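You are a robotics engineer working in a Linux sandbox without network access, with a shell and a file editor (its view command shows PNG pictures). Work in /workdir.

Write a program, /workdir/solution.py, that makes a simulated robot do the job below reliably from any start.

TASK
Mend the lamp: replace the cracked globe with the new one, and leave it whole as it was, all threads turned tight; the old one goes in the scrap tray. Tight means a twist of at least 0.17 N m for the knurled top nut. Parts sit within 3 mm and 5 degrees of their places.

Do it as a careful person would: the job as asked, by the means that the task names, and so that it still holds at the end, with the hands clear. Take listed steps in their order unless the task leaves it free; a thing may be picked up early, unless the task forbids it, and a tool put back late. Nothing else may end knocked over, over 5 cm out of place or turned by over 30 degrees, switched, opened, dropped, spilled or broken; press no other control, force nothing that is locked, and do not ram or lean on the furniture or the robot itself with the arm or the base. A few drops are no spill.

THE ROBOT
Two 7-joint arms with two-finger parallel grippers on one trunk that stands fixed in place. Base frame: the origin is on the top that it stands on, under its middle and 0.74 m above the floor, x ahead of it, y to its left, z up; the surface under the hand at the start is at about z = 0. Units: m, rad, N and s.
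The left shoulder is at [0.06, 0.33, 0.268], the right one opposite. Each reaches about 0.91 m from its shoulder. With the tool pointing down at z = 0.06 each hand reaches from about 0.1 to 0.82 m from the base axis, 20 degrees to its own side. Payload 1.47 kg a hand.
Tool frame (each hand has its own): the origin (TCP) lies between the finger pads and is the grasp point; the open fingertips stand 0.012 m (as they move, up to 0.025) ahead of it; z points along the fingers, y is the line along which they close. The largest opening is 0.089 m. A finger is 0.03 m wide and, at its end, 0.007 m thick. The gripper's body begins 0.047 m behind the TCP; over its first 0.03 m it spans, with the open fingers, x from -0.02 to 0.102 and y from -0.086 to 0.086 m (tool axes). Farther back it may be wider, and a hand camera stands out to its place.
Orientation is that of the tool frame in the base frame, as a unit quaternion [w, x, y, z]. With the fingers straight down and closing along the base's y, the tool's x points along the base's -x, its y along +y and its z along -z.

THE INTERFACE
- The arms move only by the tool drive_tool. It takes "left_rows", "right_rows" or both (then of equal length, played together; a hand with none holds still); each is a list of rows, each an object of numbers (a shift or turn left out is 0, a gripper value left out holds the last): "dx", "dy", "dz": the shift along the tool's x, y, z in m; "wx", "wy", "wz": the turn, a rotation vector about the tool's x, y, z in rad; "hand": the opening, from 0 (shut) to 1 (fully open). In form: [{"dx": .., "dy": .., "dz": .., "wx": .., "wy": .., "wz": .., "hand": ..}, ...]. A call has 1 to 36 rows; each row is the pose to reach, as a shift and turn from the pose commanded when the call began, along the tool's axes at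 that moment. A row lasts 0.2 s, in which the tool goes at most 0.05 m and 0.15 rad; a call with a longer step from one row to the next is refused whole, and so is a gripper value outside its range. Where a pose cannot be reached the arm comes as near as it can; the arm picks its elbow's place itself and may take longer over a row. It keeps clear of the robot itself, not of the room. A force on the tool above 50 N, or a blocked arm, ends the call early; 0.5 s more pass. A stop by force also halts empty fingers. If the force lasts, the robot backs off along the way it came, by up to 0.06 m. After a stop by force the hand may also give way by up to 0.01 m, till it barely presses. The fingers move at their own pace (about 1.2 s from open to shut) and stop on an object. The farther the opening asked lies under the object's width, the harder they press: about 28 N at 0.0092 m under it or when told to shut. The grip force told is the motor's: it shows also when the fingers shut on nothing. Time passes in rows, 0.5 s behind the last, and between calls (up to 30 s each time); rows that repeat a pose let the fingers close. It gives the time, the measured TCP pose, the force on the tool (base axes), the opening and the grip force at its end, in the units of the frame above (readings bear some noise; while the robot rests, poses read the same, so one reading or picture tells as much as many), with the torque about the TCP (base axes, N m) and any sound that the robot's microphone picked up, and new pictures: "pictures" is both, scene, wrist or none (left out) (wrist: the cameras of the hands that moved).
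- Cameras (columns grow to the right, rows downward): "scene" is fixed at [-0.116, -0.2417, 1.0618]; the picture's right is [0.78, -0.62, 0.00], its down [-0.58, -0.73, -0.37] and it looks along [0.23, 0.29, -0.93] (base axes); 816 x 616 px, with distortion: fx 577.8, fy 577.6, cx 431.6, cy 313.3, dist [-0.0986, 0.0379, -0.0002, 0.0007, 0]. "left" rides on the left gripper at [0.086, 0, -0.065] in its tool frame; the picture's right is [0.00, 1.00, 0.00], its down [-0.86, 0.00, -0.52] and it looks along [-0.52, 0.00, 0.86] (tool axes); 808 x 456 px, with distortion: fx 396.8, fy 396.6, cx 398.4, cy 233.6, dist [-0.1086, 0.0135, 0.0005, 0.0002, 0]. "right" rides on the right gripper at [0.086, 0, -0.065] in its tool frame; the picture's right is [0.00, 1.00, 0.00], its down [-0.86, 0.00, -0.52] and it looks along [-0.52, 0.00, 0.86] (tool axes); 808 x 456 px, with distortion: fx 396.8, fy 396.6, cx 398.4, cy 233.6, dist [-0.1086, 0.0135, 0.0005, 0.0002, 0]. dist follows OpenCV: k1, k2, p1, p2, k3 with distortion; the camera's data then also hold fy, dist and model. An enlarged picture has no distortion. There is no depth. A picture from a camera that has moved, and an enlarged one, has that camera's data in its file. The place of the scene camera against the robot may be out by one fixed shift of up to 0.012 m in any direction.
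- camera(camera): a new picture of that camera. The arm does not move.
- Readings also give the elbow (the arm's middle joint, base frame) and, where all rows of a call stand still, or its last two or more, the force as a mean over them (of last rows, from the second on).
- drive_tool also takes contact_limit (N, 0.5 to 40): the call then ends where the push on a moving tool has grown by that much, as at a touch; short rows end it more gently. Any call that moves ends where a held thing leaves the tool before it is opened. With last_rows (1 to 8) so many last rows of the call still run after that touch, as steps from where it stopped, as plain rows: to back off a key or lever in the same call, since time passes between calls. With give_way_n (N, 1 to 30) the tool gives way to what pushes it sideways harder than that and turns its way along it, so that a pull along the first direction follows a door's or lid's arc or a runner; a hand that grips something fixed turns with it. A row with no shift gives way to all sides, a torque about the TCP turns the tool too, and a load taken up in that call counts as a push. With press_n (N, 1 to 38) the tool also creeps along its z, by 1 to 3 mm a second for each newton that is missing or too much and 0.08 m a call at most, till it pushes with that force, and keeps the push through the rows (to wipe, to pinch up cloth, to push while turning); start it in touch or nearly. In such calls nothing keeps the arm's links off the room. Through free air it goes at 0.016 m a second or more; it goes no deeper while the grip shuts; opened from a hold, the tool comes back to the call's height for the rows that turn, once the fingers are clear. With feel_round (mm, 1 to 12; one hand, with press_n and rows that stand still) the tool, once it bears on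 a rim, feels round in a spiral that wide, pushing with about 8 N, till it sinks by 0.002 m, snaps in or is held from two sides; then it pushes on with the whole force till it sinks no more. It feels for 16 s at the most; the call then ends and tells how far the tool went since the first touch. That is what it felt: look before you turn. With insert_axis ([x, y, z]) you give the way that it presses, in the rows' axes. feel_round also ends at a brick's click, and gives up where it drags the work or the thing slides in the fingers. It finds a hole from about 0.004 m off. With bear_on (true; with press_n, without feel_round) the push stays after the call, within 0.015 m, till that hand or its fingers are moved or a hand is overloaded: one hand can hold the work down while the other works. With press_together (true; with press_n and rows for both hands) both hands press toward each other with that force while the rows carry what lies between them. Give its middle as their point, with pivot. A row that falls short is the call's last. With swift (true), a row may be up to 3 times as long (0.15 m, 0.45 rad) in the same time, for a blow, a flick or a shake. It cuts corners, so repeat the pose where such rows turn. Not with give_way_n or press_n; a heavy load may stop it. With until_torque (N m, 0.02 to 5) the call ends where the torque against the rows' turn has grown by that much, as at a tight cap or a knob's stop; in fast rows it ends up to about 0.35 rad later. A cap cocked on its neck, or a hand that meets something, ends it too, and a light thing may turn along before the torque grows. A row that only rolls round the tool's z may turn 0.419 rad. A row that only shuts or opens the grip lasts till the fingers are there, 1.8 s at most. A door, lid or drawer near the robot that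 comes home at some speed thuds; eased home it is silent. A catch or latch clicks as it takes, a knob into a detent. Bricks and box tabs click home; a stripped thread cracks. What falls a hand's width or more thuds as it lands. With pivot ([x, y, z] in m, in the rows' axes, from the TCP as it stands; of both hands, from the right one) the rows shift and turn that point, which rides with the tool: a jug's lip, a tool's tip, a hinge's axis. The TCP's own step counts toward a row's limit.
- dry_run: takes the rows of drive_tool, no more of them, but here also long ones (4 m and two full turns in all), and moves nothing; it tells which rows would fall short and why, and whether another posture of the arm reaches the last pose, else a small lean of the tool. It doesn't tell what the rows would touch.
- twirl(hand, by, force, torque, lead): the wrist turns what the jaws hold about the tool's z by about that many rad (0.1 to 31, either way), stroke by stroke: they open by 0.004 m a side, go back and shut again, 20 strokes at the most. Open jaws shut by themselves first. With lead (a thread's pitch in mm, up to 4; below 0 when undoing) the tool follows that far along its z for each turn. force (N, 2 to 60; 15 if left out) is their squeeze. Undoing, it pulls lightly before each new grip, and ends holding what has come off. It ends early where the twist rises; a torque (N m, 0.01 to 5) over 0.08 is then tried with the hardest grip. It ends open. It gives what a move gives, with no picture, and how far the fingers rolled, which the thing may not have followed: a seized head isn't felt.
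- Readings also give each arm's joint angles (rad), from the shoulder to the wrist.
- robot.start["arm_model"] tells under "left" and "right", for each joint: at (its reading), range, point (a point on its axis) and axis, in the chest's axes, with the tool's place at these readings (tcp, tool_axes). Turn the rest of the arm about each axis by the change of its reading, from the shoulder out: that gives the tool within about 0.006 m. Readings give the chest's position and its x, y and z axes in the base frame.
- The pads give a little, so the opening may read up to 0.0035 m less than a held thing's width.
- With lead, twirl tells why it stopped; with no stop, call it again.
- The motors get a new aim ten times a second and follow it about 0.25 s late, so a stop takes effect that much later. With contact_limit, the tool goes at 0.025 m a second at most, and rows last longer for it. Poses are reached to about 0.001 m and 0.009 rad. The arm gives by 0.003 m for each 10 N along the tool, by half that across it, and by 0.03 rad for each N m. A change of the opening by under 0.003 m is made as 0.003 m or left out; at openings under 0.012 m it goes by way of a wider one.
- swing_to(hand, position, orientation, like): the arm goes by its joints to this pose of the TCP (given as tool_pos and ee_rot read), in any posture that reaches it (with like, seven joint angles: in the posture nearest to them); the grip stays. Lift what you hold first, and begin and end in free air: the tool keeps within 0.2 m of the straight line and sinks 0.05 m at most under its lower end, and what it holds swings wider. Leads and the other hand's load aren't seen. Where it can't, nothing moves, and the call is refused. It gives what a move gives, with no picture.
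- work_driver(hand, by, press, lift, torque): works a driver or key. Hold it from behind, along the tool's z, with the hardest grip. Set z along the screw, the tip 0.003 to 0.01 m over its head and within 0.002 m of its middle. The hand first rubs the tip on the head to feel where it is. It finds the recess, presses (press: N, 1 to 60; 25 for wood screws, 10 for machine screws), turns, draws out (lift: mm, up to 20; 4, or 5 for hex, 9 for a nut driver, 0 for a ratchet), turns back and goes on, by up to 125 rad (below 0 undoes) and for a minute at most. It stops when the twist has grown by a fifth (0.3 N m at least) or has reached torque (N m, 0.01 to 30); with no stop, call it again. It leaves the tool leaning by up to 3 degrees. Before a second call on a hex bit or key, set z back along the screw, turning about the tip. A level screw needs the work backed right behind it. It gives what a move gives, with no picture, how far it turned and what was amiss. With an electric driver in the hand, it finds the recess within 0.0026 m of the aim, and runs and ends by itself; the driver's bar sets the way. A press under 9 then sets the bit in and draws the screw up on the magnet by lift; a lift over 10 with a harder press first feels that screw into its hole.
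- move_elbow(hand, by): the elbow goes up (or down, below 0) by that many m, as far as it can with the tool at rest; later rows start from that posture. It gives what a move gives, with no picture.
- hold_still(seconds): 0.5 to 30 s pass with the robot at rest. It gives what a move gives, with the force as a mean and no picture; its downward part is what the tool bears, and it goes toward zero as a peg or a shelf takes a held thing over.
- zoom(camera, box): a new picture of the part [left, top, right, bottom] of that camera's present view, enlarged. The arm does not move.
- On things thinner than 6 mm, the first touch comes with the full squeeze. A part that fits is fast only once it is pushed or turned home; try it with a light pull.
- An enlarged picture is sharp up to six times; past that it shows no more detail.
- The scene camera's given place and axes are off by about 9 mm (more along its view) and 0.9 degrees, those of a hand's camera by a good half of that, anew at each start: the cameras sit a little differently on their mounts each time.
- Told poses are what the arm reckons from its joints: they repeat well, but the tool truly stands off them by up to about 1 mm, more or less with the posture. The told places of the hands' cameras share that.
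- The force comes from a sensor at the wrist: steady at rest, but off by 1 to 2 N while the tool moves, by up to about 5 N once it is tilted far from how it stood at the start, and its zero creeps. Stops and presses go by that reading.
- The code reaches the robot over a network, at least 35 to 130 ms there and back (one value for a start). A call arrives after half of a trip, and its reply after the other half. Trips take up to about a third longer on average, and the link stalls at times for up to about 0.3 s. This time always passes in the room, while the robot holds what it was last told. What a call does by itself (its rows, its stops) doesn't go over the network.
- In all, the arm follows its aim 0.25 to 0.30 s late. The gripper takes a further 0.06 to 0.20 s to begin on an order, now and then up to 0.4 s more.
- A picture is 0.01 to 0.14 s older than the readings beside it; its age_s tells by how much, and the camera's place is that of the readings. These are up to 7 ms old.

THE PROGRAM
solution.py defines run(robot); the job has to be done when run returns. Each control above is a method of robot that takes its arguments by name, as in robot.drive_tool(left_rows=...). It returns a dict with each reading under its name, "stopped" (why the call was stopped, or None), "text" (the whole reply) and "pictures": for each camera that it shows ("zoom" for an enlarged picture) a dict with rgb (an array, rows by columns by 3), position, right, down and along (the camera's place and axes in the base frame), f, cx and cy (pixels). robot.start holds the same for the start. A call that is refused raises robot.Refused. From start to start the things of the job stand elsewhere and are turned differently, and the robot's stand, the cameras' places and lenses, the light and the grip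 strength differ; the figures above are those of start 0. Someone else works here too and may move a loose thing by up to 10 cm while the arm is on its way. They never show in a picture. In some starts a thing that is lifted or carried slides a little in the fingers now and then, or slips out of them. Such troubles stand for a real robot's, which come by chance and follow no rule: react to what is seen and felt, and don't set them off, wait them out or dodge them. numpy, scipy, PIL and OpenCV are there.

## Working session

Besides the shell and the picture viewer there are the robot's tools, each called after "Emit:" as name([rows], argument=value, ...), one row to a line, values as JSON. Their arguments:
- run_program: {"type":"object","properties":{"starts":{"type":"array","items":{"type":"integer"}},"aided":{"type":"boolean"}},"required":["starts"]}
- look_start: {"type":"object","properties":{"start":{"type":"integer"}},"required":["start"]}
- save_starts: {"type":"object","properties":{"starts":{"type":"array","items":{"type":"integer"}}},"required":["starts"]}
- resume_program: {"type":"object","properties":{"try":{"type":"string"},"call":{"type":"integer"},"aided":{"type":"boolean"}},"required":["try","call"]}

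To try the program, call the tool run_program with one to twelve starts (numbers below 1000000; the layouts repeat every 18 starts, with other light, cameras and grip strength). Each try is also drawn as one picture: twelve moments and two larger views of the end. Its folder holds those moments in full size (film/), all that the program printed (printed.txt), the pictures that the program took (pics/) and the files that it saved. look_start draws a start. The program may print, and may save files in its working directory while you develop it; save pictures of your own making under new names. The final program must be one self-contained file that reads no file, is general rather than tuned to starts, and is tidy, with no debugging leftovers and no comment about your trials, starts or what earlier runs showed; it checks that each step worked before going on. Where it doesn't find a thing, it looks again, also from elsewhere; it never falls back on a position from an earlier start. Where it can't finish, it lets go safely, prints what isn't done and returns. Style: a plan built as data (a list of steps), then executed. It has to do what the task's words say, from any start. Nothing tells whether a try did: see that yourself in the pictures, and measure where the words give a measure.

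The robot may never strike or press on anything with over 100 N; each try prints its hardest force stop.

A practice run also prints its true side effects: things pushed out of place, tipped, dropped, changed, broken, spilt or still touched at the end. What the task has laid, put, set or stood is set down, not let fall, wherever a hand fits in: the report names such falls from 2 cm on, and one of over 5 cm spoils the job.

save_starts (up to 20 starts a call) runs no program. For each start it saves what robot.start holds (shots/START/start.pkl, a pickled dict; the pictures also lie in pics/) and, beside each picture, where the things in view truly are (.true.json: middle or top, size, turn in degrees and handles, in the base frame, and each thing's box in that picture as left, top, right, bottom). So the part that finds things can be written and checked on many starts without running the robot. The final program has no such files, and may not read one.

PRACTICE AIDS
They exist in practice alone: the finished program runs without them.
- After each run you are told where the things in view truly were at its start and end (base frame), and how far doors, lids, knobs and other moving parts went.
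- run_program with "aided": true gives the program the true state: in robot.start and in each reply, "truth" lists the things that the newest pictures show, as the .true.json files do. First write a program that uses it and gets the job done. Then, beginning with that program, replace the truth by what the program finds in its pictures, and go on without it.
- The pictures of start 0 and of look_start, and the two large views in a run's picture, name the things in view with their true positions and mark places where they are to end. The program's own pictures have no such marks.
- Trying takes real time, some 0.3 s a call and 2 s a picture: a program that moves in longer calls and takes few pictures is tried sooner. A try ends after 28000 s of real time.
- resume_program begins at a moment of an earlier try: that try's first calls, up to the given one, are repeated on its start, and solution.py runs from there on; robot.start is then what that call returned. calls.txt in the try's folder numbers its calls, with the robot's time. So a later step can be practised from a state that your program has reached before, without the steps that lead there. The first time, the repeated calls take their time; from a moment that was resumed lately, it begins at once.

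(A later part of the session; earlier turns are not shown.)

View /workdir/dev/m.png

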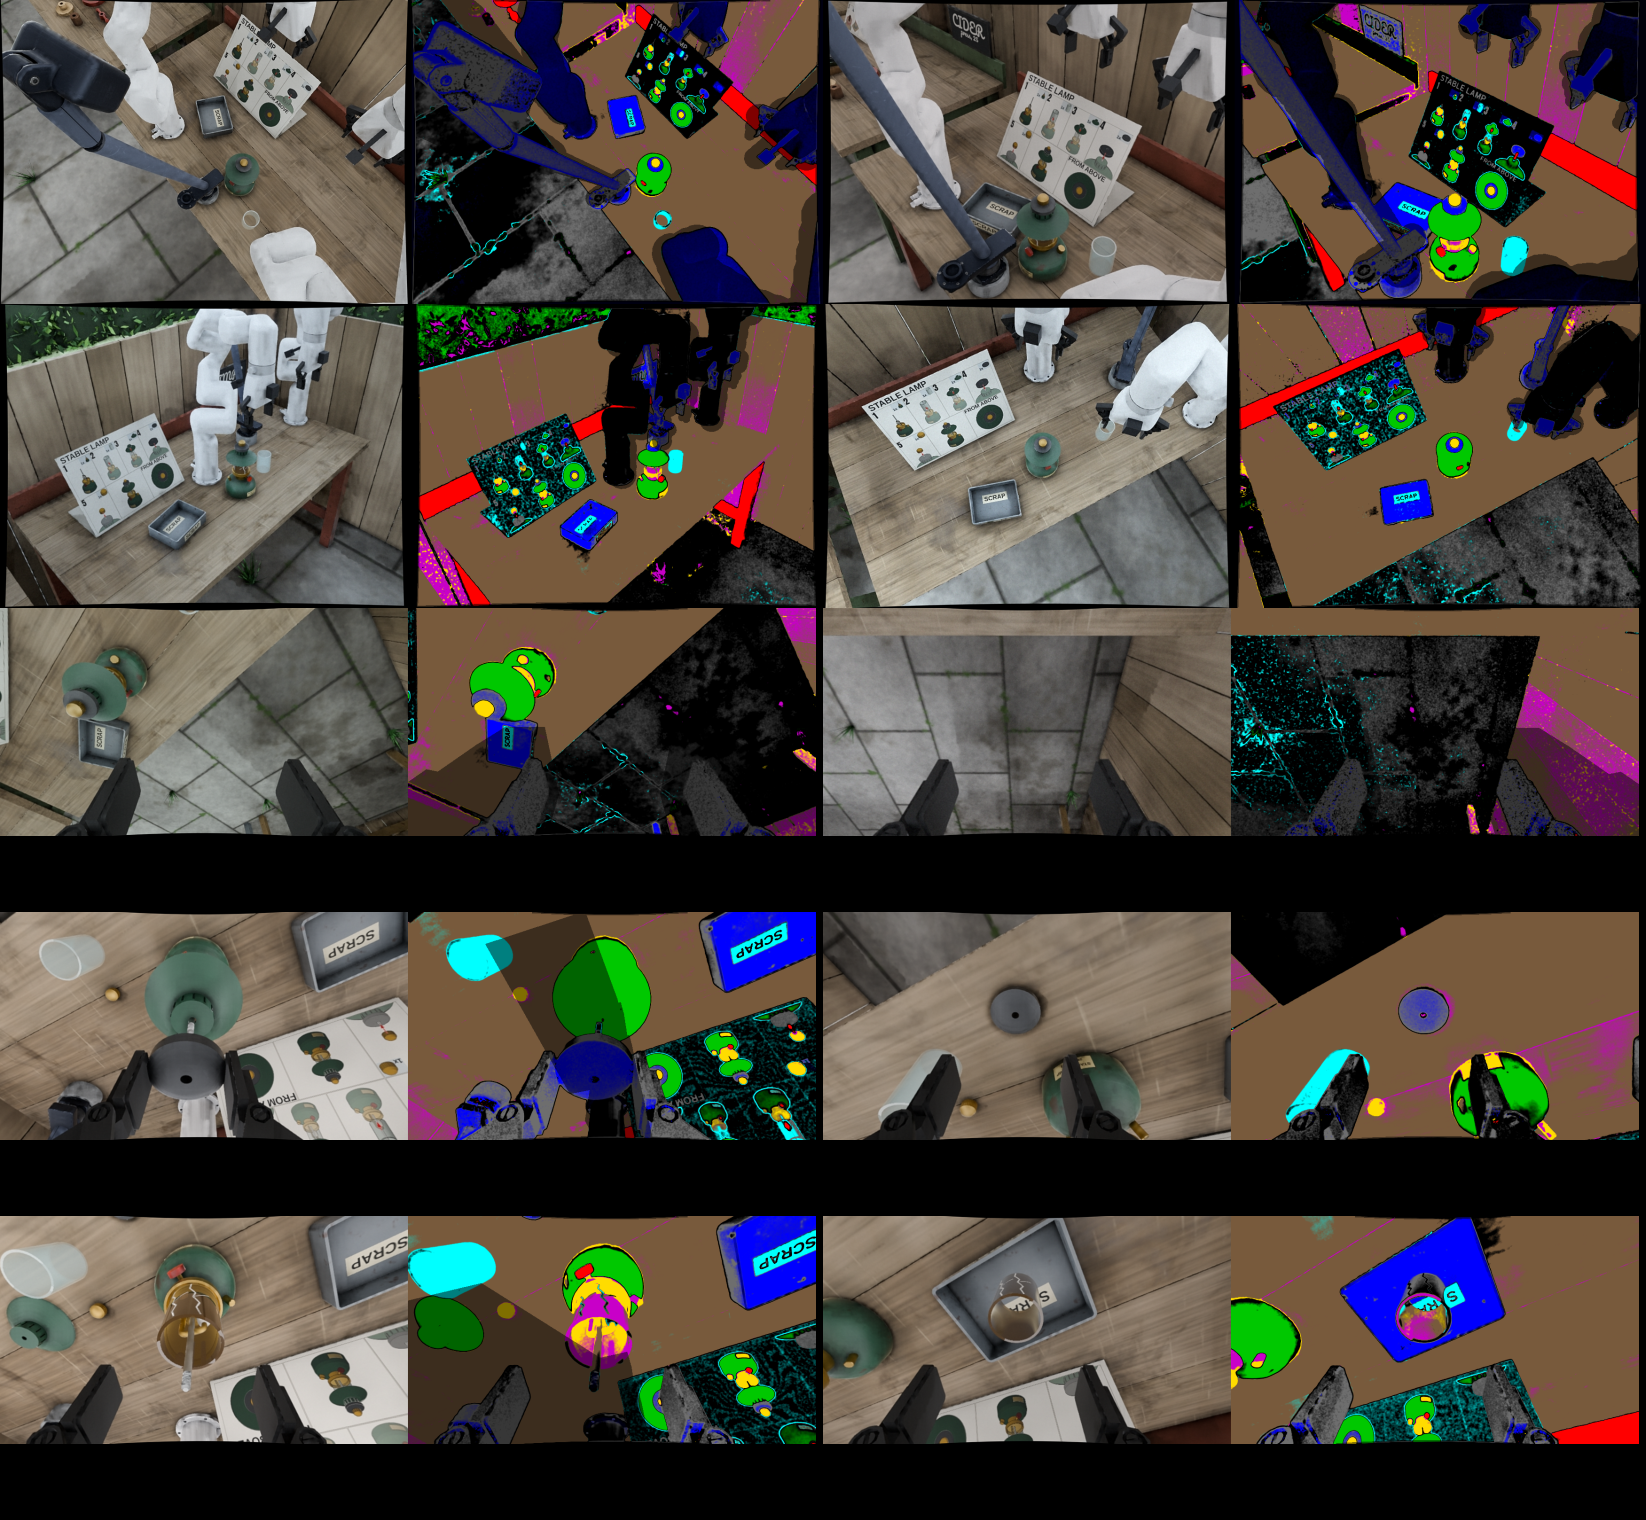

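```bash
cd /workdir; cat dev/ex6.py; cut -c1-260 runs/009_start2/printed.txt | head -70; echo; cut -c1-220 runs/011_start2/printed.txt; echo; cut -c1-330 runs/004_start2/printed.txt | tail -30
```

```text
def T(rep,n):
    for t in rep.get('truth') or []:
        if n in t['name'] and 'centre' in t: return t
def run(robot):
    a=Arm(robot,'right',[]); k=Kin(robot.start,'right')
    L=np.array([0.4383,-0.198,0]); Y=np.radians(19)
    def brief(tag,rep,names=('nut','tank')):
        print(tag,rep['time'],rep['right_tool_pos'],rep['right_ee_rot'],rep['right_ft_force'],rep['right_ft_torque'],rep['right_grip_width'],[(n,t['centre'],t['yaw'],t['tilt']) for n in names for t in [T(rep,n)] if t],rep['stopped'])
    a.show=lambda tag,rep: brief(tag,rep,a.names); a.names=('nut','tank')
    b=Arm(robot,'left',[]); swing(b,Kin(robot.start,'left'),[0.46,0.36,0.45],down(np.radians(160)))
    a.snap('x')
    rep=robot.drive_tool(right_rows=[{}]*3+[{'wz':-0.05*i} for i in range(1,13)],press_n=8); brief('break',rep)
    rep=robot.hold_still(seconds=0.5); brief('rest',rep)
    a.sync(rep); yaw=-0.7; total=0.6; z=0.2408
    for s in range(12):
        by=2.0-yaw; n=int(np.ceil(by/0.3))
        rep=robot.drive_tool(right_rows=[{}]+[{'wz':-by*i/n} for i in range(1,n+1)],press_n=5); total+=by; brief('stroke %.1f'%total,rep)
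        z=0.2408+total/6283
        if total>33:
            rep=robot.drive_tool(right_rows=[{'dz':-0.001*i} for i in range(1,8)],contact_limit=4); brief('pull',rep)
            if not rep['stopped']: break
            a.sync(rep); a.move(np.r_[a.p[:2],z],tag='back')
        rep=robot.drive_tool(right_rows=[{'hand':0.38}]); brief('  open',rep); a.sync(rep)
        yaw=-2.0
        robot.drive_tool(right_rows=[{'wz':0.4*i} for i in range(1,11)]); rep=robot.hold_still(seconds=0.5); a.sync(rep)
        a.move(L+[0,0,z],down(Y+yaw),'  re')
        rep=robot.drive_tool(right_rows=[{'hand':0}]); brief('  shut',rep)
    a.sync(rep)
    a.move(a.p+[0,0,0.02],tag='lift',step=0.01)
    a.move(L+[0,0,0.28],down(Y))
    def shots(tag):
        a.snap(tag); a.snap(tag+'_z',box=[200,180,560,456])
    shots('nut_held')
    spots={'nut':np.array([0.34,-0.05,0]),'cowl':np.array([0.52,-0.07,0]),'shade':np.array([0.27,0.05,0])}
    def rep_pos(): return np.array(robot.hold_still(seconds=0.5)['right_tool_pos'])
    def put(n,zt,op,high):
        P=spots[n]
        a.move(P+[0,0,high]); assert np.linalg.norm(a.p-rep_pos())<0.004; a.move(P+[0,0,zt+0.012])
        rep=a.move(P+[0,0,zt-0.004],step=0.002,contact_limit=3,tag='touch')
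        a.grip(op); a.move(a.p+[0,0,0.03]); shots(n+'_table1'); a.move(P+[0,0,zt+0.09]); shots(n+'_table2'); a.move(P+[0,0,high])
    put('nut',0.0265,0.5,0.28)
    for n,z,zb,op,high in [('cowl',0.2235,0.200,0.8,0.29),('shade',0.2095,0.157,0.72,0.31)]:
        a.names=(n,'tank')
        a.move(L+[0,0,high],hand=op); shots(n+'_on'); a.move(L+[0,0,z+0.02]); a.move(L+[0,0,z],step=0.01); a.grip(0.0); shots(n+'_grip')
        a.move(L+[0,0,high],step=0.012,tag='lift'); shots(n+'_held')
        put(n,z-zb,op,high)
    a.names=('cracked','tank')
    a.move(L+[0,0,0.31],hand=1.0); shots('globe_on'); a.move(L+[0,0,0.23]); shots('globe_on2'); a.move(L+[0,0,0.182],step=0.01); a.grip(0.0); shots('globe_grip')
    a.move(L+[0,0,0.33],step=0.012,tag='lift'); shots('globe_held')
    spots['old']=np.array([0.587,-0.428,0.004])
    put('old',0.088,1.0,0.33)
    a.move(L+[0,0,0.33]); shots('bare'); a.move(L+[0,0,0.24]); shots('bare2'); a.move(L+[0,0,0.33])
    a.move(L+[0.15,0,0.22],down(Y,0.9)); shots('bare_side'); a.move(L+[0.05,0,0.35],down(Y))
    a.snap('scene',cam='scene')
   like [-0.075 -0.179  0.     1.589  0.     1.732  2.718]
[swing] t=39.3 p=[0.4601, 0.3604, 0.4495] dp=[ 0.1  0.4 -0.5] dR=[-0.0043 -0.0013 -0.0049] F=[0.2, -0.2, 0.4] T=[0.04, 0.02, 0.0] w=0.0888 g=0.0 q=[-0.058, -0.182, -0.017, 1.593, 0.0, 1.728, 2.712] stop=None
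break 43.0 [0.4391, -0.1982, 0.2409] [-0.002, 0.983, -0.184, 0.003] [-1.6, -0.4, 7.9] [-0.1, 0.08, -0.03] 0.0244 [('nut', [0.439, -0.198, 0.224], 169.0, 0), ('tank', [0.439, -0.198, 0.112], 136.0, 0)] None
rest 44.1 [0.4391, -0.1981, 0.2409] [-0.001, 0.983, -0.184, 0.004] [-1.9, -0.4, 7.9] [-0.14, 0.03, -0.03] 0.0244 [('nut', [0.439, -0.198, 0.224], 169.0, 0), ('tank', [0.439, -0.198, 0.112], 136.0, 0)] None
stroke 3.3 46.9 [0.439, -0.1982, 0.2412] [0.001, 0.397, 0.918, 0.003] [-0.8, -0.2, 6.4] [-0.09, 0.06, -0.02] 0.0244 [('nut', [0.439, -0.198, 0.224], -35.0, 0), ('tank', [0.439, -0.198, 0.112], 136.0, 0)] None
  open 48.6 [0.4391, -0.1982, 0.2411] [0.001, 0.396, 0.918, 0.002] [0.1, 0.4, -0.2] [-0.04, 0.01, 0.0] 0.0335 [('nut', [0.439, -0.198, 0.224], -35.0, 0), ('tank', [0.439, -0.198, 0.112], 136.0, 0)] None
  re 53.1 [0.4378, -0.1979, 0.2408] [0.0, -0.67, 0.743, -0.001] [0.1, 0.4, -0.6] [-0.06, 0.02, 0.0] 0.0335 [('nut', [0.439, -0.198, 0.224], -35.0, 0), ('tank', [0.439, -0.198, 0.112], 136.0, 0)] None
  shut 54.6 [0.4385, -0.1981, 0.2421] [0.001, -0.67, 0.743, -0.002] [2.7, 0.3, 0.2] [-0.05, -0.01, 0.0] 0.0241 [('nut', [0.439, -0.198, 0.224], -35.0, 0), ('tank', [0.439, -0.198, 0.112], 136.0, 0)] None
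stroke 7.3 58.2 [0.4388, -0.1981, 0.2422] [0.001, 0.396, 0.918, 0.003] [1.1, -0.3, 4.4] [-0.05, 0.04, -0.02] 0.0231 [('nut', [0.439, -0.198, 0.225], -160.0, 0), ('tank', [0.439, -0.198, 0.112], 136.0, 0)] None
  open 60.0 [0.4389, -0.198, 0.2421] [0.0, 0.396, 0.918, 0.003] [0.0, 0.3, -0.3] [-0.04, 0.0, 0.0] 0.0335 [('nut', [0.439, -0.198, 0.225], -160.0, 0), ('tank', [0.439, -0.198, 0.112], 136.0, 0)] None
  re 64.6 [0.4387, -0.1984, 0.2424] [0.0, -0.672, 0.741, 0.001] [0.1, 0.4, -0.4] [-0.05, 0.02, 0.0] 0.0335 [('nut', [0.439, -0.198, 0.225], -160.0, 0), ('tank', [0.439, -0.198, 0.112], 136.0, 0)] None
  shut 66.0 [0.439, -0.1985, 0.2423] [0.001, -0.672, 0.741, 0.001] [1.0, 0.3, -0.2] [-0.06, 0.0, 0.0] 0.0231 [('nut', [0.439, -0.198, 0.225], -163.0, 0), ('tank', [0.439, -0.198, 0.112], 136.0, 0)] None
stroke 11.3 69.7 [0.4388, -0.1979, 0.2429] [0.001, 0.396, 0.918, 0.001] [-3.2, -1.0, 7.0] [0.04, 0.1, -0.03] 0.0231 [('nut', [0.439, -0.198, 0.225], 66.0, 0), ('tank', [0.439, -0.198, 0.112], 136.0, 0)] None
  open 71.1 [0.4387, -0.198, 0.2428] [0.001, 0.396, 0.918, 0.001] [-0.1, 0.3, -0.4] [-0.03, -0.02, 0.0] 0.0335 [('nut', [0.439, -0.198, 0.225], 66.0, 0), ('tank', [0.439, -0.198, 0.112], 136.0, 0)] None
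  re 75.7 [0.4382, -0.1981, 0.2425] [0.0, -0.671, 0.741, 0.0] [0.0, 0.3, -0.8] [-0.04, 0.01, 0.0] 0.0335 [('nut', [0.439, -0.198, 0.225], 66.0, 0), ('tank', [0.439, -0.198, 0.112], 136.0, 0)] None
  shut 77.1 [0.4387, -0.1983, 0.2426] [0.001, -0.671, 0.741, -0.001] [2.3, -0.4, -0.6] [-0.04, -0.02, 0.01] 0.0231 [('nut', [0.439, -0.198, 0.225], 63.0, 0), ('tank', [0.439, -0.198, 0.112], 136.0, 0)] None
stroke 15.3 80.7 [0.4387, -0.1979, 0.2434] [0.001, 0.396, 0.918, 0.002] [0.9, -1.6, 6.7] [-0.14, 0.22, -0.02] 0.0231 [('nut', [0.439, -0.198, 0.226], -69.0, 0), ('tank', [0.439, -0.198, 0.112], 136.0, 0)] None
  open 82.4 [0.4387, -0.1979, 0.2433] [0.001, 0.393, 0.919, 0.002] [0.0, 0.3, -0.2] [-0.04, 0.0, 0.0] 0.0335 [('nut', [0.439, -0.198, 0.226], -68.0, 0), ('tank', [0.439, -0.198, 0.112], 136.0, 0)] None
  re 87.0 [0.438, -0.1982, 0.2428] [0.001, -0.672, 0.741, -0.001] [-0.1, 0.5, -0.5] [-0.07, -0.01, 0.0] 0.0335 [('nut', [0.439, -0.198, 0.226], -68.0, 0), ('tank', [0.439, -0.198, 0.112], 136.0, 0)] None
  shut 88.4 [0.4385, -0.1984, 0.243] [0.001, -0.672, 0.741, -0.001] [2.3, -0.3, -0.2] [-0.08, -0.04, 0.01] 0.0231 [('nut', [0.439, -0.198, 0.226], -72.0, 0), ('tank', [0.439, -0.198, 0.112], 136.0, 0)] None
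stroke 19.3 92.0 [0.4389, -0.1975, 0.2437] [-0.001, 0.396, 0.918, 0.001] [1.1, -1.2, 6.3] [-0.13, 0.15, -0.02] 0.0231 [('nut', [0.439, -0.198, 0.227], 156.0, 0), ('tank', [0.439, -0.198, 0.112], 136.0, 0)] None
  open 93.7 [0.4388, -0.1975, 0.2437] [-0.002, 0.395, 0.919, 0.001] [0.1, 0.4, -0.3] [-0.06, 0.02, 0.01] 0.0335 [('nut', [0.439, -0.198, 0.227], 156.0, 0), ('tank', [0.439, -0.198, 0.112], 136.0, 0)] None
  re 98.2 [0.4391, -0.1987, 0.2446] [-0.001, -0.672, 0.74, 0.001] [0.0, 0.4, -0.5] [-0.05, 0.01, 0.0] 0.0335 [('nut', [0.439, -0.198, 0.227], 156.0, 0), ('tank', [0.439, -0.198, 0.112], 136.0, 0)] None
  shut 99.7 [0.4393, -0.1988, 0.2444] [-0.001, -0.672, 0.74, 0.001] [1.1, 0.2, -0.3] [-0.08, -0.04, 0.0] 0.0231 [('nut', [0.439, -0.198, 0.227], 152.0, 0), ('tank', [0.439, -0.198, 0.112], 136.0, 0)] None
stroke 23.3 103.3 [0.4385, -0.1974, 0.2447] [0.002, 0.396, 0.918, 0.001] [-3.2, 0.9, 6.4] [0.0, 0.08, -0.02] 0.0231 [('nut', [0.439, -0.198, 0.227], 21.0, 0), ('tank', [0.439, -0.198, 0.112], 136.0, 0)] None
  open 104.7 [0.4384, -0.1974, 0.2446] [0.001, 0.396, 0.918, 0.002] [-0.2, 0.8, -0.4] [-0.11, -0.04, 0.0] 0.0335 [('nut', [0.439, -0.198, 0.227], 21.0, 0), ('tank', [0.439, -0.198, 0.112], 136.0, 0)] None
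  re 109.3 [0.4381, -0.1984, 0.2446] [0.001, -0.671, 0.741, 0.0] [0.1, 0.4, -0.5] [-0.06, 0.01, 0.0] 0.0335 [('nut', [0.439, -0.198, 0.227], 21.0, 0), ('tank', [0.439, -0.198, 0.112], 136.0, 0)] None
  shut 110.7 [0.4386, -0.1986, 0.2448] [0.002, -0.671, 0.741, -0.001] [2.3, -0.1, -0.1] [-0.09, -0.04, 0.0] 0.0231 [('nut', [0.439, -0.198, 0.227], 17.0, 0), ('tank', [0.439, -0.198, 0.112], 136.0, 0)] None
stroke 27.3 114.4 [0.4385, -0.1977, 0.2453] [0.001, 0.396, 0.918, 0.002] [-1.4, 0.9, 4.9] [-0.08, 0.08, -0.02] 0.0231 [('nut', [0.439, -0.198, 0.228], -114.0, 0), ('tank', [0.439, -0.198, 0.112], 136.0, 0)] None
  open 115.8 [0.4385, -0.1976, 0.2452] [0.0, 0.396, 0.918, 0.001] [0.0, 0.4, -0.6] [-0.06, 0.0, 0.0] 0.0335 [('nut', [0.439, -0.198, 0.228], -114.0, 0), ('tank', [0.439, -0.198, 0.112], 136.0, 0)] None
  re 120.4 [0.4388, -0.1972, 0.245] [-0.001, -0.672, 0.74, 0.001] [0.2, 0.5, -0.2] [-0.07, 0.03, 0.0] 0.0335 [('nut', [0.439, -0.198, 0.228], -114.0, 0), ('tank', [0.439, -0.198, 0.112], 136.0, 0)] None
  shut 121.8 [0.4391, -0.1973, 0.245] [-0.001, -0.669, 0.743, 0.001] [1.5, 0.1, -0.4] [-0.06, -0.01, 0.0] 0.0231 [('nut', [0.439, -0.198, 0.228], -118.0, 0), ('tank', [0.439, -0.198, 0.112], 136.0, 0)] None
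stroke 31.3 125.4 [0.439, -0.1982, 0.2454] [0.001, 0.396, 0.918, 0.002] [1.3, -2.1, 4.1] [-0.12, 0.13, -0.03] 0.0231 [('nut', [0.439, -0.198, 0.228], 111.0, 0), ('tank', [0.439, -0.198, 0.112], 136.0, 0)] None
  open 127.1 [0.439, -0.1982, 0.2454] [0.0, 0.396, 0.918, 0.001] [-0.1, 0.3, -0.6] [-0.04, -0.02, -0.01] 0.0335 [('nut', [0.439, -0.198, 0.228], 111.0, 0), ('tank', [0.439, -0.198, 0.112], 136.0, 0)] None
  re 131.7 [0.4382, -0.1977, 0.2461] [0.0, -0.672, 0.741, -0.001] [0.4, 0.6, -0.3] [-0.09, 0.06, 0.0] 0.0335 [('nut', [0.439, -0.198, 0.228], 111.0, 0), ('tank', [0.439, -0.198, 0.112], 136.0, 0)] None
  shut 133.1 [0.4387, -0.1979, 0.2461] [0.0, -0.672, 0.741, -0.001] [2.5, -0.2, -0.5] [-0.06, 0.01, 0.01] 0.0231 [('nut', [0.439, -0.198, 0.229], 108.0, 0), ('tank', [0.439, -0.198, 0.112], 136.0, 0)] None
stroke 35.3 136.7 [0.4387, -0.1978, 0.2466] [0.002, 0.398, 0.917, 0.003] [0.2, -1.1, 6.1] [-0.09, 0.04, -0.02] 0.0231 [('nut', [0.439, -0.198, 0.229], -24.0, 0), ('tank', [0.439, -0.198, 0.112], 136.0, 0)] None
pull 138.8 [0.4385, -0.1978, 0.2466] [0.002, 0.398, 0.917, 0.002] [1.7, 0.3, -0.6] [-0.03, -0.09, 0.0] 0.0231 [('nut', [0.439, -0.198, 0.229], -24.0, 0), ('tank', [0.439, -0.198, 0.112], 136.0, 0)] stopped in row 7 (right hand): the force on the tool changed b
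back 139.6 [0.4385, -0.1978, 0.2466] [0.002, 0.398, 0.917, 0.002] [1.8, 0.5, -0.7] [-0.04, -0.1, 0.0] 0.0231 [('nut', [0.439, -0.198, 0.229], -24.0, 0), ('tank', [0.439, -0.198, 0.112], 136.0, 0)] None
  open 140.7 [0.4375, -0.1977, 0.2464] [0.003, 0.394, 0.919, -0.001] [-0.1, 0.4, -0.6] [-0.06, 0.0, 0.0] 0.0335 [('nut', [0.439, -0.198, 0.229], -24.0, 0), ('tank', [0.439, -0.198, 0.112], 136.0, 0)] None
  re 145.3 [0.438, -0.1979, 0.2476] [0.002, -0.672, 0.741, 0.001] [0.3, -0.1, -0.3] [0.02, 0.04, 0.0] 0.0335 [('nut', [0.439, -0.198, 0.229], -24.0, 0), ('tank', [0.439, -0.198, 0.112], 136.0, 0)] None
  shut 146.7 [0.4384, -0.198, 0.2475] [0.003, -0.671, 0.741, 0.0] [2.1, -0.4, -0.2] [-0.04, -0.04, -0.01] 0.0231 [('nut', [0.439, -0.198, 0.229], -28.0, 0), ('tank', [0.439, -0.198, 0.112], 136.0, 0)] None
stroke 39.3 150.4 [0.4388, -0.1974, 0.2478] [-0.001, 0.394, 0.919, 0.003] [-0.9, 0.8, 6.0] [-0.08, 0.14, -0.02] 0.0231 [('nut', [0.439, -0.198, 0.23], -159.0, 0), ('tank', [0.439, -0.198, 0.112], 136.0, 0)] None
pull 152.4 [0.4382, -0.1977, 0.2513] [-0.001, 0.395, 0.919, 0.002] [0.0, 0.4, -0.9] [-0.06, -0.01, 0.0] 0.0231 [('nut', [0.439, -0.198, 0.233], -159.0, 0), ('tank', [0.439, -0.198, 0.112], 136.0, 0)] None
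lift 153.6 [0.4379, -0.1978, 0.271] [-0.001, 0.395, 0.919, 0.002] [0.3, 0.5, -1.4] [-0.08, 0.05, 0.0] 0.0231 [('nut', [0.438, -0.198, 0.253], -159.0, 0), ('tank', [0.439, -0.198, 0.112], 136.0, 0)] None
move 157.7 [0.4387, -0.1982, 0.2799] [0.0, 0.987, 0.163, 0.0] [-0.1, 0.4, -1.0] [-0.05, -0.01, -0.01] 0.0231 [('nut', [0.438, -0.199, 0.262], 87.0, 0), ('tank', [0.439, -0.198, 0.112], 136.0, 0)] None
move 159.5 [0.3401, -0.0495, 0.2795] [0.001, 0.986, 0.164, 0.001] [0.4, 0.3, -1.1] [-0.04, 0.05, 0.0] 0.0231 [('nut', [0.34, -0.05, 0.261], 87.0, 0), ('tank', [0.439, -0.198, 0.112], 136.0, 0)] None
move 162.6 [0.3394, -0.0507, 0.0383] [0.001, 0.986, 0.164, 0.0] [0.4, 0.2, -0.7] [-0.03, 0.06, 0.0] 0.0231 [('nut', [0.339, -0.051, 0.02], 87.0, 0), ('tank', [0.439, -0.198, 0.112], 136.0, 0)] None
touch 164.7 [0.3402, -0.0507, 0.0276] [0.001, 0.986, 0.164, 0.0] [-0.4, 0.3, 0.2] [-0.07, -0.06, 0.0] 0.0231 [('nut', [0.34, -0.051, 0.01], 87.0, 0), ('tank', [0.439, -0.198, 0.112], 136.0, 0)] stopped in row 7 (right hand): the force on the tool changed by as
grip 165.9 [0.3402, -0.0507, 0.0275] [0.001, 0.986, 0.164, 0.0] [-0.1, 0.7, -0.3] [-0.1, 0.0, 0.01] 0.0445 [('nut', [0.34, -0.051, 0.01], 87.0, 0), ('tank', [0.439, -0.198, 0.112], 136.0, 0)] None
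move 166.8 [0.3398, -0.0509, 0.0576] [0.0, 0.986, 0.164, 0.001] [-0.1, 0.4, -0.6] [-0.06, -0.02, 0.0] 0.0445 [('nut', [0.34, -0.051, 0.01], 87.0, 0), ('tank', [0.439, -0.198, 0.112], 136.0, 0)] None
move 168.0 [0.3392, -0.0503, 0.1162] [0.0, 0.986, 0.164, 0.001] [0.2, 0.4, -0.6] [-0.06, 0.03, 0.0] 0.0445 [('nut', [0.34, -0.051, 0.01], 87.0, 0), ('tank', [0.439, -0.198, 0.112], 136.0, 0)] None
move 169.8 [0.3403, -0.0501, 0.2806] [0.0, 0.986, 0.164, 0.002] [-0.2, 0.5, -0.7] [-0.08, -0.02, 0.0] 0.0445 [('nut', [0.34, -0.051, 0.01], 87.0, 0), ('tank', [0.439, -0.198, 0.112], 136.0, 0)] None
move 172.3 [0.4386, -0.1975, 0.29] [0.0, 0.986, 0.164, 0.001] [-0.1, 0.6, -0.6] [-0.07, -0.01, 0.0] 0.0716 [('cowl', [0.438, -0.199, 0.207], 133.0, 0), ('tank', [0.439, -0.198, 0.112], 136.0, 0)] None
move 174.3 [0.4392, -0.1983, 0.2438] [0.0, 0.986, 0.164, 0.001] [-0.2, 0.5, -0.5] [-0.07, -0.03, 0.0] 0.0716 [('cowl', [0.438, -0.199, 0.207], 133.0, 0), ('tank', [0.439, -0.198, 0.112], 136.0, 0)] None
move 175.3 [0.4387, -0.1983, 0.2239] [0.0, 0.986, 0.164, 0.0] [-0.2, 0.4, -0.5] [-0.06, -0.02, 0.0] 0.0716 [('cowl', [0.438, -0.199, 0.207], 133.0, 0), ('tank', [0.439, -0.198, 0.112], 136.0, 0)] None
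grip 177.5 [0.4387, -0.1982, 0.2243] [0.001, 0.986, 0.164, 0.001] [-0.1, 0.5, -0.3] [-0.09, -0.03, 0.0] 0.0528 [('cowl', [0.439, -0.199, 0.207], 133.0, 0), ('tank', [0.439, -0.198, 0.112], 136.0, 0)] None
lift 179.6 [0.4386, -0.1981, 0.2906] [0.001, 0.986, 0.164, 0.001] [-0.4, 0.4, -1.0] [-0.05, -0.05, -0.01] 0.0528 [('cowl', [0.439, -0.198, 0.273], 133.0, 0), ('tank', [0.439, -0.198, 0.112], 136.0, 0)] None
move 181.3 [0.5202, -0.0697, 0.2895] [0.001, 0.986, 0.164, -0.001] [-0.1, 0.6, -1.4] [-0.09, -0.02, 0.0] 0.0528 [('cowl', [0.52, -0.07, 0.272], 133.0, 0), ('tank', [0.439, -0.198, 0.112], 136.0, 0)] None
move 184.4 [0.5201, -0.0694, 0.0353] [0.001, 0.986, 0.164, -0.001] [0.2, 0.8, -1.2] [-0.1, 0.03, 0.0] 0.0528 [('cowl', [0.52, -0.07, 0.018], 133.0, 0), ('tank', [0.439, -0.198, 0.112], 136.0, 0)] None
touch 186.7 [0.5203, -0.0701, 0.0242] [0.001, 0.986, 0.164, -0.001] [0.1, 0.2, -0.3] [-0.01, -0.02, 0.01] 0.0528 [('cowl', [0.52, -0.07, 0.007], 133.0, 0), ('tank', [0.439, -0.198, 0.112], 136.0, 0)] stopped in row 8 (right hand): the force on the tool changed
grip 187.9 [0.5202, -0.07, 0.0241] [0.001, 0.986, 0.164, -0.001] [-0.2, 0.4, -0.8] [-0.05, -0.02, 0.0] 0.0709 [('cowl', [0.52, -0.07, 0.007], 133.0, 0), ('tank', [0.439, -0.198, 0.112], 136.0, 0)] None
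move 188.8 [0.5196, -0.0708, 0.0534] [0.001, 0.986, 0.164, -0.001] [-0.2, 0.3, -0.7] [-0.05, -0.02, 0.0] 0.0709 [('cowl', [0.52, -0.07, 0.007], 133.0, 0), ('tank', [0.439, -0.198, 0.112], 136.0, 0)] None
move 190.0 [0.5189, -0.0705, 0.1133] [0.001, 0.986, 0.164, -0.001] [-0.2, 0.5, -1.0] [-0.08, -0.02, 0.0] 0.0709 [('cowl', [0.52, -0.07, 0.007], 133.0, 0), ('tank', [0.439, -0.198, 0.112], 136.0, 0)] None
move 191.8 [0.519, -0.07, 0.2898] [0.001, 0.986, 0.164, 0.0] [-0.2, 0.7, -0.8] [-0.11, -0.02, 0.0] 0.0709 [('cowl', [0.52, -0.07, 0.007], 133.0, 0), ('tank', [0.439, -0.198, 0.112], 136.0, 0)] None
move 193.2 [0.4371, -0.1978, 0.3099] [0.0, 0.986, 0.164, 0.002] [-0.1, 0.7, -0.4] [-0.11, 0.0, -0.01] 0.0636 [('shade', [0.439, -0.199, 0.179], 134.0, 0), ('tank', [0.439, -0.198, 0.112], 136.0, 0)] None
move 194.7 [0.4382, -0.1979, 0.2293] [0.001, 0.986, 0.164, 0.0] [-0.3, 0.5, -0.4] [-0.07, -0.04, 0.01] 0.0636 [('shade', [0.439, -0.199, 0.179], 134.0, 0), ('tank', [0.439, -0.198, 0.112], 136.0, 0)] None
move 195.7 [0.4379, -0.198, 0.2094] [0.001, 0.986, 0.164, 0.0] [0.0, 0.5, -0.4] [-0.08, 0.0, 0.0] 0.0636 [('shade', [0.439, -0.199, 0.179], 134.0, 0), ('tank', [0.439, -0.198, 0.112], 136.0, 0)] None
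grip 197.7 [0.4377, -0.1981, 0.2093] [0.001, 0.986, 0.164, 0.0] [0.1, 0.3, -0.2] [-0.06, 0.02, 0.0] 0.0432 [('shade', [0.438, -0.198, 0.179], 134.0, 0), ('tank', [0.439, -0.198, 0.112], 136.0, 0)] None
lift 200.3 [0.4373, -0.1979, 0.3104] [0.001, 0.986, 0.164, 0.0] [0.0, 0.5, -1.3] [-0.08, 0.0, 0.0] 0.0432 [('shade', [0.438, -0.198, 0.279], 134.0, 0), ('tank', [0.439, -0.198, 0.112], 136.0, 0)] None

down [0.4399, -0.1977, 0.2467] [1.1, 1.6, -0.7] [-0.08, -0.12, -0.02] 0.0231 [([0.439, -0.198, 0.23], 87.0, 0), ([0.439, -0.198, 0.112], 136.0, 0)] stopped in row 7 (right hand): []
-0.2 {'press_n': 4} [0.4396, -0.1982, 0.2466] [-2.3, -1.3, 7.4] [-0.11, 0.0, -0.22] 0.0231 [([0.439, -0.199, 0.23], 97.0, 0), ([0.439, -0.199, 0.112], 144.0, 0)]  []
-0.2 {'press_n': 4} [0.4388, -0.1977, 0.2465] [-1.0, 0.2, 2.6] [-0.03, -0.06, -0.23] 0.0231 [([0.438, -0.199, 0.23], 107.0, 0), ([0.438, -0.199, 0.112], 155.0, 0)]  []
-0.2 {'press_n': 4} [0.4391, -0.1975, 0.2464] [-0.6, -0.2, 4.8] [-0.09, 0.0, -0.28] 0.0231 [([0.439, -0.198, 0.23], 119.0, 0), ([0.439, -0.198, 0.112], 166.0, 0)]  []
-0.2 {'press_n': 4} [0.4389, -0.1981, 0.2464] [-0.2, 0.3, 3.7] [-0.06, -0.05, -0.21] 0.0231 [([0.439, -0.199, 0.23], 130.0, 0), ([0.439, -0.199, 0.112], 177.0, 0)]  []
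0.4 {'press_n': 4} [0.4392, -0.1982, 0.2463] [-0.3, 0.3, 3.3] [-0.1, -0.06, 0.02] 0.0231 [([0.439, -0.199, 0.229], 108.0, 0), ([0.439, -0.199, 0.112], 177.0, 0)]  []
0.4 {'press_n': 4} [0.4395, -0.1986, 0.246] [-1.1, -2.2, 3.8] [-0.13, -0.1, 0.03] 0.0231 [([0.439, -0.199, 0.229], 85.0, 0), ([0.439, -0.199, 0.112], 177.0, 0)]  []
0.4 {'press_n': 4} [0.4396, -0.1987, 0.246] [-0.5, -2.5, 3.4] [-0.1, -0.07, 0.02] 0.0231 [([0.439, -0.199, 0.229], 62.0, 0), ([0.439, -0.199, 0.112], 177.0, 0)]  []
0.4 {'press_n': 4} [0.4396, -0.1993, 0.2459] [-0.4, -1.7, 3.4] [-0.06, -0.03, 0.03] 0.0231 [([0.439, -0.199, 0.229], 39.0, 0), ([0.439, -0.199, 0.112], 177.0, 0)]  []
0.4 {'press_n': 4} [0.4394, -0.1996, 0.2458] [-1.2, -1.2, 2.6] [-0.07, -0.07, 0.02] 0.0231 [([0.439, -0.199, 0.229], 16.0, 0), ([0.439, -0.199, 0.112], 177.0, 0)]  []
0.4 {'press_n': 4} [0.4389, -0.1996, 0.2458] [-0.6, -2.2, 3.3] [-0.33, -0.02, -0.02] 0.0231 [([0.439, -0.199, 0.229], -7.0, 0), ([0.439, -0.199, 0.112], 177.0, 0)]  []
-0.4 {'press_n': 5} [0.4393, -0.1994, 0.2459] [-1.4, -2.3, 5.3] [-0.07, 0.0, -0.02] 0.0231 [([0.439, -0.199, 0.229], 16.0, 0), ([0.439, -0.199, 0.112], 177.0, 0)]  []
-0.4 {'press_n': 5} [0.4394, -0.1992, 0.246] [-1.6, -1.5, 5.3] [-0.09, -0.02, -0.02] 0.0231 [([0.439, -0.199, 0.229], 39.0, 0), ([0.439, -0.199, 0.112], 177.0, 0)]  []
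-0.4 {'press_n': 5} [0.4392, -0.199, 0.2459] [0.8, -1.8, 4.2] [-0.09, -0.01, -0.03] 0.0231 [([0.439, -0.199, 0.229], 62.0, 0), ([0.439, -0.199, 0.112], 177.0, 0)]  []
-0.4 {'press_n': 5} [0.4392, -0.1988, 0.246] [2.0, 0.5, 2.1] [-0.05, -0.05, -0.02] 0.0231 [([0.439, -0.199, 0.229], 85.0, 0), ([0.439, -0.199, 0.112], 177.0, 0)]  []
-0.4 {'press_n': 5} [0.4391, -0.1985, 0.246] [-0.8, -0.2, 5.2] [-0.08, 0.02, -0.01] 0.0231 [([0.439, -0.199, 0.229], 108.0, 0), ([0.439, -0.199, 0.112], 177.0, 0)]  []
-0.4 {'press_n': 5} [0.4391, -0.1978, 0.2461] [-0.7, -0.2, 5.5] [-0.08, -0.03, -0.01] 0.0231 [([0.439, -0.199, 0.23], 131.0, 0), ([0.439, -0.199, 0.112], 177.0, 0)]  []
-0.4 {'press_n': 5} [0.439, -0.1976, 0.2461] [-1.8, -0.9, 5.0] [-0.06, -0.06, -0.01] 0.0231 [([0.439, -0.199, 0.23], 154.0, 0), ([0.439, -0.199, 0.112], 177.0, 0)]  []
-0.4 {'press_n': 5} [0.4386, -0.1977, 0.2461] [-1.8, -1.4, 5.3] [-0.03, -0.02, -0.01] 0.0231 [([0.439, -0.199, 0.23], 177.0, 0), ([0.439, -0.199, 0.112], 177.0, 0)]  []
pull [0.4388, -0.1982, 0.2513] [-0.4, 0.4, -1.4] [-0.07, -0.07, 0.0] 0.0231 [([0.439, -0.199, 0.235], 177.0, 0), ([0.439, -0.199, 0.112], 177.0, 0)]  []

[above] t=2.6 p=[0.4366, -0.1991, 0.3607] dp=[-1.4 -1.1  0.7] dR=[-0.0005 -0.0019 -0.0022] F=[0.3, 0.4, -0.3] T=[-0.05, 0.04, 0.0] w=0.0888 g=0.0 q=[-1.656, -1.297, 0.829, 1.815, 1.037, 2.169, 3.06] stop=None
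    >> ["right joints allow a turn about the tool's z of: [0.175, -6.283]"]
[above2] t=4.7 p=[0.4382, -0.1979, 0.2698] dp=[ 0.2  0.1 -0.2] dR=[ 0.      0.     -0.0003] F=[0.1, 0.3, -0.4] T=[-0.04, 0.02, 0.0] w=0.0439 g=0.0 q=[-1.578, -1.482, 0.937, 2.059, 1.155, 2.07, 3.033] stop=None
    >> ["right joints allow a turn about the tool's z of: [0.0, -6.283]"]
[at] t=6.3 p=[0.4382, -0.1981, 0.2411] dp=[ 0.2 -0.1  0.1] dR=[-0.0005 -0.0019 -0.0022] F=[0.1, 0.5, -0.1] T=[-0.07, 0.01, 0.0] w=0.0439 g=0.0 q=[-1.546, -1.527, 0.986, 2.124, 1.197, 2.032, 3.035] stop=None
    >> ["right joints allow a turn about the tool's z of: [0.0, -6.283]"]
[grip] t=7.8 p=[0.4383, -0.198, 0.2412] dp=[0.3 0.  0.2] dR=[ 0.0014 -0.0024 -0.0003] F=[0.1, 0.8, 0.0] T=[-0.06, -0.02, 0.01] w=0.0241 g=27.8 q=[-1.546, -1.527, 0.986, 2.124, 1.197, 2.032, 3.035] stop=None
    >> ["right joints allow a turn about the tool's z of: [0.0, -6.283]"]
[twirl] t=69.0 p=[0.438, -0.1968, 0.2442] dp=[0.  1.2 3.2] dR=[0.     0.     2.5569] F=[0.0, 0.4, -0.6] T=[-0.06, 0.0, 0.0] w=0.0364 g=0.1 q=[-0.606, -0.375, 0.843, 2.236, 0.302, 1.18, 1.192] stop=None
    >> ['fingers rolled: -12.008', 'strokes: 6']
      T knurled top nut [0.438, -0.197, 0.225] 94.0 0 [0.215, 0.234] {}
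[twirl] t=122.0 p=[0.4381, -0.1975, 0.2465] dp=[ 0.1 -0.7  2.3] dR=[0.0065 0.0054 2.5744] F=[-0.1, 0.8, -0.4] T=[-0.11, -0.01, -0.01] w=0.0356 g=0.0 q=[0.122, -0.241, 0.199, 2.234, 0.051, 1.15, -1.173] stop=None
    >> ['fingers rolled: -12.008', 'strokes: 5']
      T knurled top nut [0.438, -0.197, 0.227] 61.0 0 [0.217, 0.236] {}
[twirl] t=183.4 p=[0.4382, -0.197, 0.2484] dp=[0.1 0.5 1.9] dR=[-0.0174  0.0018 -0.5682] F=[0.1, 0.4, -0.4] T=[-0.06, 0.01, 0.0] w=0.0356 g=0.1 q=[0.18, -0.23, 0.15, 2.218, 0.028, 1.169, -0.583] stop=None
    >> ['fingers rolled: -12.008', 'strokes: 6']
      T knurled top nut [0.438, -0.197, 0.229] 29.0 0 [0.219, 0.238] {}
[twirl] t=218.8 p=[0.4384, -0.1966, 0.2547] dp=[0.2 0.4 6.3] dR=[0.0271 0.0319 2.1012] F=[-0.2, 0.3, -1.0] T=[-0.04, -0.02, 0.0] w=0.0231 g=28.4 q=[0.414, -0.232, -0.063, 2.204, -0.026, 1.187, -2.639] stop=it has come off its thread and is still held
    >> ['fingers rolled: -8.378', 'strokes: 4', 'stopped: it has come off its thread and is still held']
      T knurled top nut [0.438, -0.197, 0.234] 149.0 2 [0.224, 0.245] {}
[lift] t=220.2 p=[0.4378, -0.1969, 0.2848] dp=[-0.6 -0.3  0.1] dR=[0. 0. 0.] F=[-0.4, 0.2, -1.0] T=[-0.04, -0.05, 0.0] w=0.0231 g=27.8 q=[0.414, -0.248, -0.063, 2.133, -0.026, 1.274, -2.639] stop=None
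    >> ["right joints allow a turn about the tool's z of: [6.283, -0.349]"]
      T knurled top nut [0.438, -0.197, 0.265] 149.0 2 [0.255, 0.275] {}
```

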